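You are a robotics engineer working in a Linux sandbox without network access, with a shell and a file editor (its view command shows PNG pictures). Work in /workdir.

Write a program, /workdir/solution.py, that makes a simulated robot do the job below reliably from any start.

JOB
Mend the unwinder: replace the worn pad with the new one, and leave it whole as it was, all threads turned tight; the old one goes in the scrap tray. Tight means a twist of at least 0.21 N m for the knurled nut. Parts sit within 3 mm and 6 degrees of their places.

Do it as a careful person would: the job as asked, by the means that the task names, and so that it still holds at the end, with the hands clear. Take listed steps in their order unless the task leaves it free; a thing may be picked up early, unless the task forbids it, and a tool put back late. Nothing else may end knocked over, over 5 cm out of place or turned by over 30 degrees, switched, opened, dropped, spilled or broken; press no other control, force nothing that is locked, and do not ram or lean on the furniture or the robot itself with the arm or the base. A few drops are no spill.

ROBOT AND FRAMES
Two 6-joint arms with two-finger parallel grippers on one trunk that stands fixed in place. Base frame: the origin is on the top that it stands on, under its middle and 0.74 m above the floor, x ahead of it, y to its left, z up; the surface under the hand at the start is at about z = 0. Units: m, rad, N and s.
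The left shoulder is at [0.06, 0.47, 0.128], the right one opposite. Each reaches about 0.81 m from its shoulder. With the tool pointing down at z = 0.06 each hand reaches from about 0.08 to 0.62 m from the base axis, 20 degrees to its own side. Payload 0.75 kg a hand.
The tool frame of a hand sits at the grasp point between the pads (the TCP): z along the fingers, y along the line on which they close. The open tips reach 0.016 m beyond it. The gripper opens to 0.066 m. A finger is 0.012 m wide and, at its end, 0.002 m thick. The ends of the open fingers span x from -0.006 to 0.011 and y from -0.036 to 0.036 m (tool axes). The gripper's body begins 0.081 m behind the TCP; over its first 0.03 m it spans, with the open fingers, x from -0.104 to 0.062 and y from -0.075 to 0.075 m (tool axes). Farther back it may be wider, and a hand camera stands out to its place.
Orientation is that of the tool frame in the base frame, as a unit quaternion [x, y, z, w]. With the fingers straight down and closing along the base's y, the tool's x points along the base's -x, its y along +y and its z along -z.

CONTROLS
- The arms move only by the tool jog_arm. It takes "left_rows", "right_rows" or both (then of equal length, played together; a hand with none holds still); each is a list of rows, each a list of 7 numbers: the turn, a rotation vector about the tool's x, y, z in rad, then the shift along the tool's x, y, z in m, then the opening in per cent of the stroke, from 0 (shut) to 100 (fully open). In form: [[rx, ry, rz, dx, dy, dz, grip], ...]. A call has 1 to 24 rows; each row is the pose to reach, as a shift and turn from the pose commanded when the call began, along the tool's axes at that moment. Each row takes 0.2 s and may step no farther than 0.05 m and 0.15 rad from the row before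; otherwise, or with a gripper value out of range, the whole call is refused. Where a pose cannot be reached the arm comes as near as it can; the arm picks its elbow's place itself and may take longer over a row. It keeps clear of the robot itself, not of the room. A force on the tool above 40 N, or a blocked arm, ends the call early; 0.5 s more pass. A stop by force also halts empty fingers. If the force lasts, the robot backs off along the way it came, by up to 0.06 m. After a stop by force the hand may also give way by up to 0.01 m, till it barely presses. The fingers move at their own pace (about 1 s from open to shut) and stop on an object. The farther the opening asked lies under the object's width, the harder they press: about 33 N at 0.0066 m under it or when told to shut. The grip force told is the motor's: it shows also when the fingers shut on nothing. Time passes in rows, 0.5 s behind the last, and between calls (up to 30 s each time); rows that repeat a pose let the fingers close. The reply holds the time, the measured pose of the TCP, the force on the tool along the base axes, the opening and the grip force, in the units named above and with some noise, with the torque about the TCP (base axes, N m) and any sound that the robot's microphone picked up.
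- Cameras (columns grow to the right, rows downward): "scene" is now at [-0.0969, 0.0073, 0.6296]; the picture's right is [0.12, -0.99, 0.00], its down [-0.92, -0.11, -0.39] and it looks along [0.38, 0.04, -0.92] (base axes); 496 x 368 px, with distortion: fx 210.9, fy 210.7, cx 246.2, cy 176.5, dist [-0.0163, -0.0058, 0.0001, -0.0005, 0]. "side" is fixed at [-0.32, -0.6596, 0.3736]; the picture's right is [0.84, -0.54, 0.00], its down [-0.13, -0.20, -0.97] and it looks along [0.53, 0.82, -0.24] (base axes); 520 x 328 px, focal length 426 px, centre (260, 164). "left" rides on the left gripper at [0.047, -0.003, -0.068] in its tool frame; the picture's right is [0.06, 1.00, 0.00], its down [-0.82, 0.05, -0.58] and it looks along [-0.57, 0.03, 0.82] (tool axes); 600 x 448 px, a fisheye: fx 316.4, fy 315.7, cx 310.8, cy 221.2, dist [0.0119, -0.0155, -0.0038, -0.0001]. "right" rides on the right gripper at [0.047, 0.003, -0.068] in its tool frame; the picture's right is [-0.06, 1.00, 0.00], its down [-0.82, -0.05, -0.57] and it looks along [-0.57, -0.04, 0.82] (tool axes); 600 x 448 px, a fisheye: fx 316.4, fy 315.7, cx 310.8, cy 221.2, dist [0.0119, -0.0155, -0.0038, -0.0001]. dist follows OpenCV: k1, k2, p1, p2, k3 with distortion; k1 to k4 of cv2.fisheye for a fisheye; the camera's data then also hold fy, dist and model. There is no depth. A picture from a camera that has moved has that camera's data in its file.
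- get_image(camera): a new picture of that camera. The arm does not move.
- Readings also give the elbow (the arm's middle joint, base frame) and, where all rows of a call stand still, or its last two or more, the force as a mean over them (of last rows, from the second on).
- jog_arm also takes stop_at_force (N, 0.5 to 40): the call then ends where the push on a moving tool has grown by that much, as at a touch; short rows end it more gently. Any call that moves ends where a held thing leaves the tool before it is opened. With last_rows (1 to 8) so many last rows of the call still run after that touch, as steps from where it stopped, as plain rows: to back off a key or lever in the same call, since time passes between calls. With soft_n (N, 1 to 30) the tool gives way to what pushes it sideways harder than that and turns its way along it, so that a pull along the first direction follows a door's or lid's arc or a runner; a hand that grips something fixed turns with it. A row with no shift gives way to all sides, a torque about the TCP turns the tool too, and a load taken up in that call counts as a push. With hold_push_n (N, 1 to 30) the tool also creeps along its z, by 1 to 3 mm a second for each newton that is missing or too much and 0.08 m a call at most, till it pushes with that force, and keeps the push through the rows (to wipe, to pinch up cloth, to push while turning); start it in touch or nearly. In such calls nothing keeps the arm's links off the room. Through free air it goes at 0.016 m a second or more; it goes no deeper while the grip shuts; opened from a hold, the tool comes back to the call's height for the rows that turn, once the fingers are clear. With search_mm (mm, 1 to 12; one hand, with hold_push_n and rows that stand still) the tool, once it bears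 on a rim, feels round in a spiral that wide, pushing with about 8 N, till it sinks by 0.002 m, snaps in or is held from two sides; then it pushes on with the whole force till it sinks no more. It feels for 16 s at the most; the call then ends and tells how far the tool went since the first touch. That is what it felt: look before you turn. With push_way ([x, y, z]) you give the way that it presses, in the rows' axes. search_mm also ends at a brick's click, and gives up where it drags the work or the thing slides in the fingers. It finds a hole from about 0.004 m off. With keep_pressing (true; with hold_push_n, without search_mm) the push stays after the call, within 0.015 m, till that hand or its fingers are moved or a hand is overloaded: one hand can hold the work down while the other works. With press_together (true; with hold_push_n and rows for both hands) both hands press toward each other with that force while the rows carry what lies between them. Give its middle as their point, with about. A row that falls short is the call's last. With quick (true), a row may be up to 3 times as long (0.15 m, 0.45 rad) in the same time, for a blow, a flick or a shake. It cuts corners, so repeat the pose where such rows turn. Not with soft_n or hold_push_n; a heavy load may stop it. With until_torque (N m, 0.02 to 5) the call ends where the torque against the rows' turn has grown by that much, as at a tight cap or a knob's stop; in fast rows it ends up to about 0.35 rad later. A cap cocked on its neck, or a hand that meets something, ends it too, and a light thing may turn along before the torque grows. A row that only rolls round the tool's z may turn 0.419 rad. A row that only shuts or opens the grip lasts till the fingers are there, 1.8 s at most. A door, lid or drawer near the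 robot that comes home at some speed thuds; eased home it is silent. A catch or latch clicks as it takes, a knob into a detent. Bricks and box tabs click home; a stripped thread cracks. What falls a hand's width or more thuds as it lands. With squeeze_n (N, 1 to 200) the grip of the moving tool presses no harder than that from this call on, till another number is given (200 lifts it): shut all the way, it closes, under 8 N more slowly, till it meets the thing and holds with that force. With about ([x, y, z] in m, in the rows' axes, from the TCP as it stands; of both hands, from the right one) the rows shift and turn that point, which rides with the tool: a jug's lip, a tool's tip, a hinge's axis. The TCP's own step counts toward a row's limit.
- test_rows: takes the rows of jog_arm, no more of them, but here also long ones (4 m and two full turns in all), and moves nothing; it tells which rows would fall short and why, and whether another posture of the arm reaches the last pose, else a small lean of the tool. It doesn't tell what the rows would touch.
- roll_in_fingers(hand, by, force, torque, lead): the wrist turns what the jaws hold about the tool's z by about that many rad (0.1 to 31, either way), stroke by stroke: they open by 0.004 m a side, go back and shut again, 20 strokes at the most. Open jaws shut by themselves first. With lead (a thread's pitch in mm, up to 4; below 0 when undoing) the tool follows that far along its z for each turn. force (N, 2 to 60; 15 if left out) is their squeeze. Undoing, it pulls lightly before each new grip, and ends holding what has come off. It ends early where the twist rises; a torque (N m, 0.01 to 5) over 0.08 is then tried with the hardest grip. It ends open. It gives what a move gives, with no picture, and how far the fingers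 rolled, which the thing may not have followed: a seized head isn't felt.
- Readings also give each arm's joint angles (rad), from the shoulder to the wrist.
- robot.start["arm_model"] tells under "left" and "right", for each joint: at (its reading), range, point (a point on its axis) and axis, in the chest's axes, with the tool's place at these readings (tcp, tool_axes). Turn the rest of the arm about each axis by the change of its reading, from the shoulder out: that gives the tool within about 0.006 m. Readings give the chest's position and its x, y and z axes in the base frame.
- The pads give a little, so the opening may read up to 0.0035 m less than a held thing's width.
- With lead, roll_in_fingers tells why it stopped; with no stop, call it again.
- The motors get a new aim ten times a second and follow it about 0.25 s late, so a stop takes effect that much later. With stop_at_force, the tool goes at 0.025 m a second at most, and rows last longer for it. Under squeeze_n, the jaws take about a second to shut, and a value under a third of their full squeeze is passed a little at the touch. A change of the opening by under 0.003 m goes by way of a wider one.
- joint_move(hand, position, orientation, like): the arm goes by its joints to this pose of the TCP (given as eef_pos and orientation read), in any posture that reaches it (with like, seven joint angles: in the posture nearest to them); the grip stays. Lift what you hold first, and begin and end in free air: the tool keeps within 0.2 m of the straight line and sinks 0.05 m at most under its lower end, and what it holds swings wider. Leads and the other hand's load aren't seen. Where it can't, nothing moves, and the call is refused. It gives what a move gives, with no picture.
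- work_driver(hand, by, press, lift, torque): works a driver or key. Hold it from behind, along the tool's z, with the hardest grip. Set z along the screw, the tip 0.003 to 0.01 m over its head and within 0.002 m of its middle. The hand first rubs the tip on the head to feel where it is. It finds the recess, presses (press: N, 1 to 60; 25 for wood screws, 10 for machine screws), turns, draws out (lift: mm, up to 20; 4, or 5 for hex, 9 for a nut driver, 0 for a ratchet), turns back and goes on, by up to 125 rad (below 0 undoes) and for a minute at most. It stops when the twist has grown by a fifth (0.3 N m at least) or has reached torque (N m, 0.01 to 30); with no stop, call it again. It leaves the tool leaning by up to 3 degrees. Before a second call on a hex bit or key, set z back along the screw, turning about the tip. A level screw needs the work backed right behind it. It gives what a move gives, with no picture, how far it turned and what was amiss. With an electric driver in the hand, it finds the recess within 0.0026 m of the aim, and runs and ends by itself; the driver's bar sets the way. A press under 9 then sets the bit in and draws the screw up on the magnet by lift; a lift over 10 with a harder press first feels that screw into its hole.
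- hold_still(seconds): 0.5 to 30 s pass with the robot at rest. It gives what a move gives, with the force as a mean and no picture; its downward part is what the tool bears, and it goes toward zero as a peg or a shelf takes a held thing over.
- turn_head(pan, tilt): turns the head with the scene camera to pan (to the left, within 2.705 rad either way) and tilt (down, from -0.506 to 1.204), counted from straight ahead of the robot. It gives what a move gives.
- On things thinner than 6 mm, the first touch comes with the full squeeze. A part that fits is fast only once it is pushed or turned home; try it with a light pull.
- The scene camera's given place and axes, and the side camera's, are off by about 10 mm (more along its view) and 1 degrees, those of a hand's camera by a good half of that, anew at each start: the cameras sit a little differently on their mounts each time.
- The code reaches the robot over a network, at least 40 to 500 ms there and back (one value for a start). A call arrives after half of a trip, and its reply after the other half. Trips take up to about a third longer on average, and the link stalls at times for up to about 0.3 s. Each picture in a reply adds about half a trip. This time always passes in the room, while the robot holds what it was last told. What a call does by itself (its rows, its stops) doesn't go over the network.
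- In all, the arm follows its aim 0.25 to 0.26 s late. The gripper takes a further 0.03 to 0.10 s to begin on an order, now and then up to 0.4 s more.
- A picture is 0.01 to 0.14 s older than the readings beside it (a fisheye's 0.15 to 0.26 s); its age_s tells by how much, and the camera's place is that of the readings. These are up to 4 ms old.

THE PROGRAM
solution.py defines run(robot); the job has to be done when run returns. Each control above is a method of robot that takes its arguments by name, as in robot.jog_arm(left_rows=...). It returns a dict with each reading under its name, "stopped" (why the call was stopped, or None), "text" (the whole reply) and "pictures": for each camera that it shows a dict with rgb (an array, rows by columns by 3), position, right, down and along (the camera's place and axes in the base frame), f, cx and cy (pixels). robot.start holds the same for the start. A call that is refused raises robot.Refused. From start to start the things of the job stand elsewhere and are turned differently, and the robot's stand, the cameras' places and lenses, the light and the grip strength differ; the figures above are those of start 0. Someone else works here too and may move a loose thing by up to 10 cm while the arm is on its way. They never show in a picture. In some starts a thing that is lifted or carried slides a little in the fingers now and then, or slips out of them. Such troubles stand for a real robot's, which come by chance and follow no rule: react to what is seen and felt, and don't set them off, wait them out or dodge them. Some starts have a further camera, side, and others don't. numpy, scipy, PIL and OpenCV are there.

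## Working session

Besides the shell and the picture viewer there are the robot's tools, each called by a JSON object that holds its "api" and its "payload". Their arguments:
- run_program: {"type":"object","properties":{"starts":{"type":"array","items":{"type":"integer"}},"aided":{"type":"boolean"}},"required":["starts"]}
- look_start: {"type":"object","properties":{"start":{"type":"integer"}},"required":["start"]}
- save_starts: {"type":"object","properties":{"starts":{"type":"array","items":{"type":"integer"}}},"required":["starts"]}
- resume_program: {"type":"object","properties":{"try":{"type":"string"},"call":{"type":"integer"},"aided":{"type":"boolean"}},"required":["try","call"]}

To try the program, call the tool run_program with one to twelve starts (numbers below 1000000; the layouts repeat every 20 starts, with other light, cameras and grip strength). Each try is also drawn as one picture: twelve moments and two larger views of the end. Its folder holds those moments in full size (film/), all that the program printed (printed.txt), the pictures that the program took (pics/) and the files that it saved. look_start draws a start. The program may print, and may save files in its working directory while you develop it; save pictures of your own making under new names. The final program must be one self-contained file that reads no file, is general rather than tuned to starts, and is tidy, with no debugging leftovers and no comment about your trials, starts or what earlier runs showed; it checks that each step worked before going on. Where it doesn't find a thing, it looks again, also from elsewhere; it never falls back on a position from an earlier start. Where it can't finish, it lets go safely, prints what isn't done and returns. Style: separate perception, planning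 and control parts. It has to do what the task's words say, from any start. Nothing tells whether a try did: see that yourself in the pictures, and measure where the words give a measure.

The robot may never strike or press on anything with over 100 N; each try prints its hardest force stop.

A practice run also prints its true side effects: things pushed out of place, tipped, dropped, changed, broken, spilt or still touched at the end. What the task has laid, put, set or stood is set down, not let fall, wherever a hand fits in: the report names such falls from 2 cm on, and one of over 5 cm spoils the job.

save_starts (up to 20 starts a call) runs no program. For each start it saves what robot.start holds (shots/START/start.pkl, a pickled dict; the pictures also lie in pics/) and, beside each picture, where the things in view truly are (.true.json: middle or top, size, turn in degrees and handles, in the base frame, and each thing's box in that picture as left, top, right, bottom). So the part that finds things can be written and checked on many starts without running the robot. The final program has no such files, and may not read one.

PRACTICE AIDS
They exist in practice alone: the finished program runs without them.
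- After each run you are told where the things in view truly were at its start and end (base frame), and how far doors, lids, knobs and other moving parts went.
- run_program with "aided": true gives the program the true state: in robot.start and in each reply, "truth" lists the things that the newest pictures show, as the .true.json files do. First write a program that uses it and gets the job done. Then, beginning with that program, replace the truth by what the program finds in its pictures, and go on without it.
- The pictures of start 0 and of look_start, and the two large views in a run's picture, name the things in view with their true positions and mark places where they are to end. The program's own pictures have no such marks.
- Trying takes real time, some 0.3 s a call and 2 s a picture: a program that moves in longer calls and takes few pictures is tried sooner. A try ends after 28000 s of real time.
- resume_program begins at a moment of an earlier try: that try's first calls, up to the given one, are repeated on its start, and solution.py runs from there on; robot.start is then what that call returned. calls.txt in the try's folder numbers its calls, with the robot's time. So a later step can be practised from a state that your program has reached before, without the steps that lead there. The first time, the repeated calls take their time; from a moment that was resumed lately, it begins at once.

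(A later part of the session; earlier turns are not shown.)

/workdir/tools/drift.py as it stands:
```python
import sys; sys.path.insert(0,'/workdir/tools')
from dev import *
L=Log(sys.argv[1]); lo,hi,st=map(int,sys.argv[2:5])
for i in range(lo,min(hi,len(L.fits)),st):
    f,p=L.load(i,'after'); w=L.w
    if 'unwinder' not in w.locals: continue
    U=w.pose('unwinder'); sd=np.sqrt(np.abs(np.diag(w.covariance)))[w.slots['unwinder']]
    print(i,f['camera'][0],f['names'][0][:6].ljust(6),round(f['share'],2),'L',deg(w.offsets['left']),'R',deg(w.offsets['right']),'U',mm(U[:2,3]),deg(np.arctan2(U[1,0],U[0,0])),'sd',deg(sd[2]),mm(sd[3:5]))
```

```bash
cd /workdir && short() { cut -c1-150 | awk '!/share 0\.[0-4]/ && !/picture/ && !/unwinder/' | sed -E 's/ open [0-9.]+//; s/ moved [0-9. ]+ mid/ mid/'; }; awk '/== start_on_spindle roll/,/== slide_home/' runs/011_start2/trace.txt | short | head -60; python3 tools/drift.py 011_start2 170 171 1;  awk '/== start_on_spindle new pad/,/== slide_home/' runs/011_start9/trace.txt | short | head -90
```

```text
== start_on_spindle roll
#312 t=510.3  left 15 at [250.8, 46.3, 190.0] yaw -65.7 lean 0.3 F [-0.1, 2.1, -0.8]
    f178 p99 left roll share 0.92 mid [247.4, 48.8, 164.7] tilt [0.5, -0.4] true ([240.0, 51.0, 164.0], 1)
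    f180 p100 right roll share 0.93 mid [247.5, 48.8, 165.0] tilt [0.5, -0.3] true ([240.0, 50.0, 164.0], 1)
#315 t=512.6  left 4 at [247.4, 44.0, 180.9] yaw -66.3 lean 0.2 F [-1.0, 1.0, -2.3]
#316 t=515.3  left 10 at [247.9, 44.0, 127.8] yaw -66.1 lean 0.4 F [-1.4, 3.4, -2.0]
#317 t=516.8  left 4 at [248.6, 44.4, 125.2] yaw -66.1 lean 0.5 F [-1.4, 2.8, -1.6]
    f182 p101 right roll share 0.94 mid [246.6, 47.4, 101.1] tilt [-0.1, 0.0] true ([240.0, 50.0, 101.0], 0)
    f184 p102 left roll share 0.91 mid [246.9, 48.3, 101.1] tilt [-0.2, 0.2] true ([240.0, 50.0, 101.0], 0)
#320 t=519.6  left 7 at [249.1, 42.1, 119.0] yaw -66.2 lean 1.0 F [-1.0, 4.1, 3.6]
    f186 p103 right roll share 0.95 mid [247.4, 45.4, 94.3] tilt [-0.1, 0.1] true ([240.0, 48.0, 94.0], 1)
#322 t=521.7  left 5 at [248.9, 43.7, 125.9] yaw -66.0 lean 1.1 F [0.9, -1.0, -0.8]
#323 t=523.2  left 4 at [249.1, 44.3, 125.8] yaw -66.1 lean 1.0 F [-0.3, 0.2, -2.7]
    f188 p104 right roll share 0.92 mid [247.2, 47.5, 100.4] tilt [0.1, -0.1] true ([240.0, 50.0, 100.0], 1)
    f190 p105 left roll share 0.92 mid [247.5, 48.5, 100.4] tilt [0.2, -0.3] true ([240.0, 50.0, 100.0], 1)
#326 t=526.0  left 7 at [250.8, 41.9, 117.3] yaw -66.1 lean 2.1 F [3.9, -7.9, 5.9]
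    f192 p106 right roll share 0.62 mid [249.3, 45.4, 92.5] tilt [-0.4, 0.7] true ([242.0, 48.0, 93.0], 5)
    f193 p106 right roll share 0.90 mid [248.5, 44.9, 93.5] tilt [2.4, -4.0] true ([242.0, 48.0, 93.0], 5)
#328 t=528.7  left 8 at [248.4, 45.5, 124.6] yaw -65.9 lean 7.0 F [3.3, -8.2, 0.1]
#329 t=530.1  left 4 at [248.4, 47.0, 124.5] yaw -66.0 lean 6.7 F [0.5, -1.1, -1.9]
    f195 p107 right roll share 0.92 mid [247.1, 48.4, 99.8] tilt [-0.2, -0.4] true ([240.0, 51.0, 99.0], 1)
    f197 p108 left roll share 0.85 mid [247.4, 49.7, 99.7] tilt [-0.4, -0.8] true ([240.0, 51.0, 99.0], 1)
#332 t=532.3  left 4 at [248.2, 45.7, 124.6] yaw -65.8 lean 6.9 F [1.4, -3.4, 0.2]
#333 t=534.4  left 7 at [248.6, 43.0, 118.6] yaw -66.1 lean 8.2 F [2.3, -6.1, 6.5]
    f199 p109 right roll share 0.93 mid [247.1, 44.6, 94.3] tilt [0.1, 0.6] true ([240.0, 47.0, 94.0], 1)
#335 t=536.5  left 5 at [248.5, 44.8, 126.6] yaw -65.9 lean 8.2 F [2.9, -3.3, -0.7]
#336 t=537.9  left 4 at [248.4, 47.3, 124.8] yaw -66.1 lean 7.7 F [-0.2, 1.3, 0.3]
    f201 p110 right roll share 0.93 mid [247.5, 49.8, 99.7] tilt [0.3, -0.6] true ([241.0, 53.0, 99.0], 2)
    f203 p111 left roll share 0.85 mid [247.9, 51.2, 99.7] tilt [0.3, -1.3] true ([241.0, 52.0, 99.0], 2)
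#339 t=540.1  left 4 at [248.9, 44.9, 124.8] yaw -65.9 lean 8.4 F [0.9, -2.0, -1.4]
#340 t=541.5  left 4 at [249.3, 44.9, 124.9] yaw -66.0 lean 8.4 F [1.0, -1.3, -2.2]
#341 t=543.0  left 4 at [249.3, 45.1, 124.8] yaw -66.0 lean 8.4 F [1.0, 0.0, -1.0]
#342 t=544.5  left 4 at [249.3, 45.1, 124.8] yaw -66.0 lean 8.4 F [0.4, -0.5, -1.3]
#343 t=546.0  left 4 at [249.3, 45.1, 124.8] yaw -66.0 lean 8.4 F [1.4, -0.6, -1.3]
#344 t=547.5  left 4 at [249.3, 45.1, 124.8] yaw -66.0 lean 8.4 F [1.6, 0.0, -0.4]
#345 t=549.7  left 7 at [248.1, 46.7, 111.2] yaw -66.0 lean 8.5 F [-0.7, 1.4, -1.5]
    f205 p112 right roll share 0.97 mid [246.7, 48.7, 86.7] tilt [0.4, -0.3] true ([240.0, 50.0, 87.0], 1)
== slide_home roll 
170 r unwind 0.87 L [-0.1, -0.3, -0.1, 1.7, -2.3, -0.8] R [-1.9, 0.1, -0.7, 4.0, 0.8, -2.0] U [247.1, 48.6] -0.2 sd 0.1 [0.9, 0.9]
== start_on_spindle new pad
#221 t=397.6  right 18 at [191.4, -96.4, 155.3] yaw 70.7 lean 42.4 F [2.4, 2.8, -1.6]
#222 t=401.2  left 14 at [233.9, 61.3, 165.4] yaw -66.9 lean 31.0 F [-1.9, 1.3, -1.7]
    f101 p69 left new pad share 0.90 mid [240.7, 53.5, 147.1] tilt [-0.6, -1.9] true ([241.0, 51.0, 146.0], 2)
    f103 p70 right new pad share 0.75 mid [240.6, 53.5, 146.9] tilt [-0.7, -2.0] true ([241.0, 51.0, 147.0], 2)
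#225 t=403.9  left 5 at [238.5, 60.1, 163.4] yaw -66.3 lean 32.8 F [3.0, -4.8, 0.8]
#226 t=405.5  left 4 at [236.5, 62.8, 156.1] yaw -67.2 lean 32.6 F [-0.2, 1.2, 0.2]
#227 t=407.1  left 4 at [235.5, 60.7, 157.0] yaw -67.4 lean 33.1 F [-1.0, 1.4, -2.3]
    f105 p71 right new pad share 0.64 mid [238.6, 52.2, 141.4] tilt [0.2, 1.6] true ([239.0, 49.0, 141.0], 1)
    f107 p72 left new pad share 0.91 mid [239.0, 52.1, 141.3] tilt [-0.1, 1.0] true ([239.0, 49.0, 141.0], 1)
#230 t=409.5  left 4 at [235.4, 62.1, 156.8] yaw -67.6 lean 32.6 F [-0.4, 4.3, -2.5]
#231 t=411.1  left 4 at [235.5, 61.1, 157.5] yaw -67.4 lean 33.0 F [0.2, 0.9, -1.7]
#232 t=413.3  left 7 at [236.0, 57.6, 150.9] yaw -66.8 lean 33.6 F [-1.1, 1.0, 4.0]
    f109 p73 right new pad share 0.74 mid [239.9, 49.4, 134.3] tilt [-0.5, 1.4] true ([240.0, 46.0, 135.0], 2)
#234 t=415.5  left 5 at [237.5, 60.8, 157.5] yaw -66.9 lean 32.4 F [1.3, -2.1, -0.1]
#235 t=417.1  left 4 at [236.9, 61.2, 157.3] yaw -66.9 lean 32.2 F [-0.8, 4.0, -2.9]
    f111 p74 right new pad share 0.71 mid [241.0, 53.0, 141.0] tilt [-0.8, 0.5] true ([241.0, 50.0, 142.0], 1)
    f113 p75 left new pad share 0.88 mid [241.0, 52.5, 141.8] tilt [-0.9, -0.1] true ([241.0, 50.0, 142.0], 1)
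#238 t=419.6  left 4 at [236.5, 60.0, 158.1] yaw -66.3 lean 32.5 F [1.2, -1.7, -0.2]
#239 t=421.2  left 4 at [236.9, 60.2, 158.1] yaw -66.4 lean 32.5 F [0.6, -2.0, -1.0]
#240 t=422.8  left 4 at [236.9, 60.2, 158.1] yaw -66.4 lean 32.5 F [1.2, -0.9, 1.0]
#241 t=424.4  left 4 at [236.9, 60.2, 158.1] yaw -66.4 lean 32.5 F [-0.9, 1.8, -1.3]
#242 t=425.9  left 4 at [236.5, 60.0, 158.1] yaw -66.4 lean 32.5 F [0.2, 2.2, -1.6]
#243 t=427.4  left 4 at [236.3, 60.0, 158.1] yaw -66.4 lean 32.5 F [-0.9, -0.7, -0.6]
#244 t=429.8  left 7 at [236.7, 56.6, 151.6] yaw -66.9 lean 33.7 F [2.6, -3.3, 4.7]
    f115 p76 right new pad share 0.70 mid [240.2, 48.3, 135.3] tilt [-0.8, 1.5] true ([241.0, 46.0, 135.0], 2)
#246 t=432.0  left 5 at [233.9, 60.0, 156.9] yaw -67.0 lean 31.9 F [1.0, -0.6, -0.3]
#247 t=433.5  left 4 at [234.8, 60.8, 157.6] yaw -66.9 lean 31.9 F [-1.5, 3.4, -3.1]
    f117 p77 right new pad share 0.76 mid [238.3, 52.8, 141.5] tilt [-0.5, 0.1] true ([239.0, 50.0, 141.0], 0)
    f119 p78 left new pad share 0.91 mid [238.8, 52.4, 141.4] tilt [-0.1, -0.3] true ([239.0, 50.0, 141.0], 0)
#250 t=436.0  left 4 at [235.5, 60.2, 157.4] yaw -66.7 lean 32.0 F [-0.5, 3.4, -2.1]
#251 t=438.1  left 7 at [235.8, 56.7, 150.5] yaw -66.8 lean 33.4 F [2.0, -1.9, 4.0]
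    f121 p79 right new pad share 0.75 mid [239.7, 48.2, 135.2] tilt [-0.7, 1.4] true ([241.0, 46.0, 135.0], 1)
#253 t=440.4  left 5 at [234.0, 60.8, 156.3] yaw -66.8 lean 31.8 F [-2.0, 2.5, -2.8]
#254 t=441.9  left 4 at [236.0, 60.4, 157.4] yaw -66.4 lean 32.2 F [0.0, 3.0, -2.0]
    f123 p80 right new pad share 0.76 mid [239.6, 52.5, 141.1] tilt [-0.4, 0.7] true ([240.0, 50.0, 141.0], 0)
    f125 p81 left new pad share 0.88 mid [239.7, 52.3, 141.0] tilt [-0.1, -0.2] true ([240.0, 50.0, 141.0], 0)
#257 t=445.0  left 7 at [237.2, 56.4, 150.3] yaw -66.5 lean 33.6 F [2.0, -4.1, 6.0]
    f127 p82 right new pad share 0.70 mid [241.2, 47.7, 135.1] tilt [-0.6, 1.6] true ([242.0, 45.0, 135.0], 2)
#259 t=447.2  left 5 at [235.6, 60.2, 156.7] yaw -66.8 lean 32.1 F [0.2, -0.7, -0.3]
    f129 p83 right new pad share 0.71 mid [239.3, 51.9, 141.3] tilt [-0.0, 0.6] true ([240.0, 49.0, 140.0], 0)
    f131 p84 left new pad share 0.90 mid [239.6, 52.1, 140.9] tilt [0.0, -0.2] true ([240.0, 49.0, 141.0], 0)
#262 t=449.8  left 4 at [235.4, 60.1, 157.0] yaw -66.7 lean 32.1 F [1.6, -1.3, 0.8]
#263 t=451.4  left 4 at [235.6, 60.2, 157.0] yaw -66.6 lean 32.1 F [1.6, -0.9, -0.2]
#264 t=452.9  left 4 at [234.7, 60.0, 156.9] yaw -66.7 lean 32.0 F [0.5, -2.6, 0.6]
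#265 t=454.5  left 4 at [234.7, 60.1, 157.7] yaw -66.7 lean 32.1 F [0.1, -0.7, -0.6]
#266 t=456.0  left 4 at [234.5, 60.0, 157.7] yaw -66.8 lean 32.1 F [0.1, 0.5, -1.2]
#267 t=457.6  left 4 at [234.5, 60.0, 157.7] yaw -66.8 lean 32.1 F [0.9, -2.2, -0.1]
#268 t=459.8  left 7 at [236.4, 56.9, 152.2] yaw -66.7 lean 34.0 F [0.1, 1.7, 1.8]
    f133 p85 right new pad share 0.72 mid [240.2, 48.5, 135.2] tilt [-0.6, 1.7] true ([241.0, 46.0, 135.0], 2)
#270 t=462.0  left 5 at [234.9, 60.6, 157.6] yaw -66.7 lean 32.1 F [-1.3, 1.8, -0.8]
    f135 p86 right new pad share 0.66 mid [238.8, 52.2, 142.4] tilt [-0.1, 0.5] true ([240.0, 49.0, 142.0], 0)
    f137 p87 left new pad share 0.91 mid [239.0, 52.0, 142.2] tilt [-0.0, -0.1] true ([240.0, 49.0, 142.0], 0)
#273 t=464.5  left 4 at [235.8, 58.5, 158.5] yaw -66.8 lean 32.9 F [0.6, -1.3, 0.1]
#274 t=466.1  left 4 at [236.5, 59.0, 157.8] yaw -66.5 lean 33.0 F [1.1, -1.7, 0.8]
#275 t=467.7  left 4 at [236.5, 59.0, 157.3] yaw -66.5 lean 33.1 F [0.5, -3.5, 1.7]
#276 t=469.2  left 4 at [236.5, 59.0, 157.3] yaw -66.5 lean 33.1 F [0.1, -1.2, 1.7]
#277 t=470.8  left 4 at [236.5, 59.0, 157.3] yaw -66.5 lean 33.1 F [-0.2, -2.7, 0.7]
#278 t=472.3  left 4 at [236.5, 59.0, 157.3] yaw -66.5 lean 33.1 F [0.8, -1.5, -1.7]
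#279 t=474.5  left 7 at [236.9, 57.9, 150.6] yaw -66.7 lean 33.5 F [-0.6, 0.9, 4.2]
    f139 p88 right new pad share 0.70 mid [240.7, 49.4, 134.9] tilt [-0.5, 1.4] true ([241.0, 46.0, 135.0], 1)
#281 t=476.7  left 5 at [235.4, 60.7, 157.3] yaw -66.7 lean 32.0 F [1.6, -0.2, -0.5]
    f141 p89 right new pad share 0.73 mid [239.3, 52.6, 141.4] tilt [-0.0, 0.4] true ([240.0, 50.0, 141.0], 0)
    f143 p90 left new pad share 0.89 mid [239.6, 52.7, 141.2] tilt [-0.1, -0.4] true ([240.0, 50.0, 141.0], 0)
#284 t=479.1  left 4 at [236.9, 62.0, 157.4] yaw -66.2 lean 31.7 F [-0.3, 2.0, -0.5]
#285 t=480.6  left 4 at [236.3, 61.8, 157.4] yaw -66.3 lean 31.7 F [1.2, 1.3, -0.9]
#286 t=482.8  left 7 at [236.7, 61.9, 142.3] yaw -66.9 lean 32.3 F [1.7, -1.5, -0.8]
    f145 p91 right new pad share 0.68 mid [240.8, 53.7, 125.9] tilt [0.2, 0.2] true ([241.0, 51.0, 126.0], 0)
== slide_home new pad 
```

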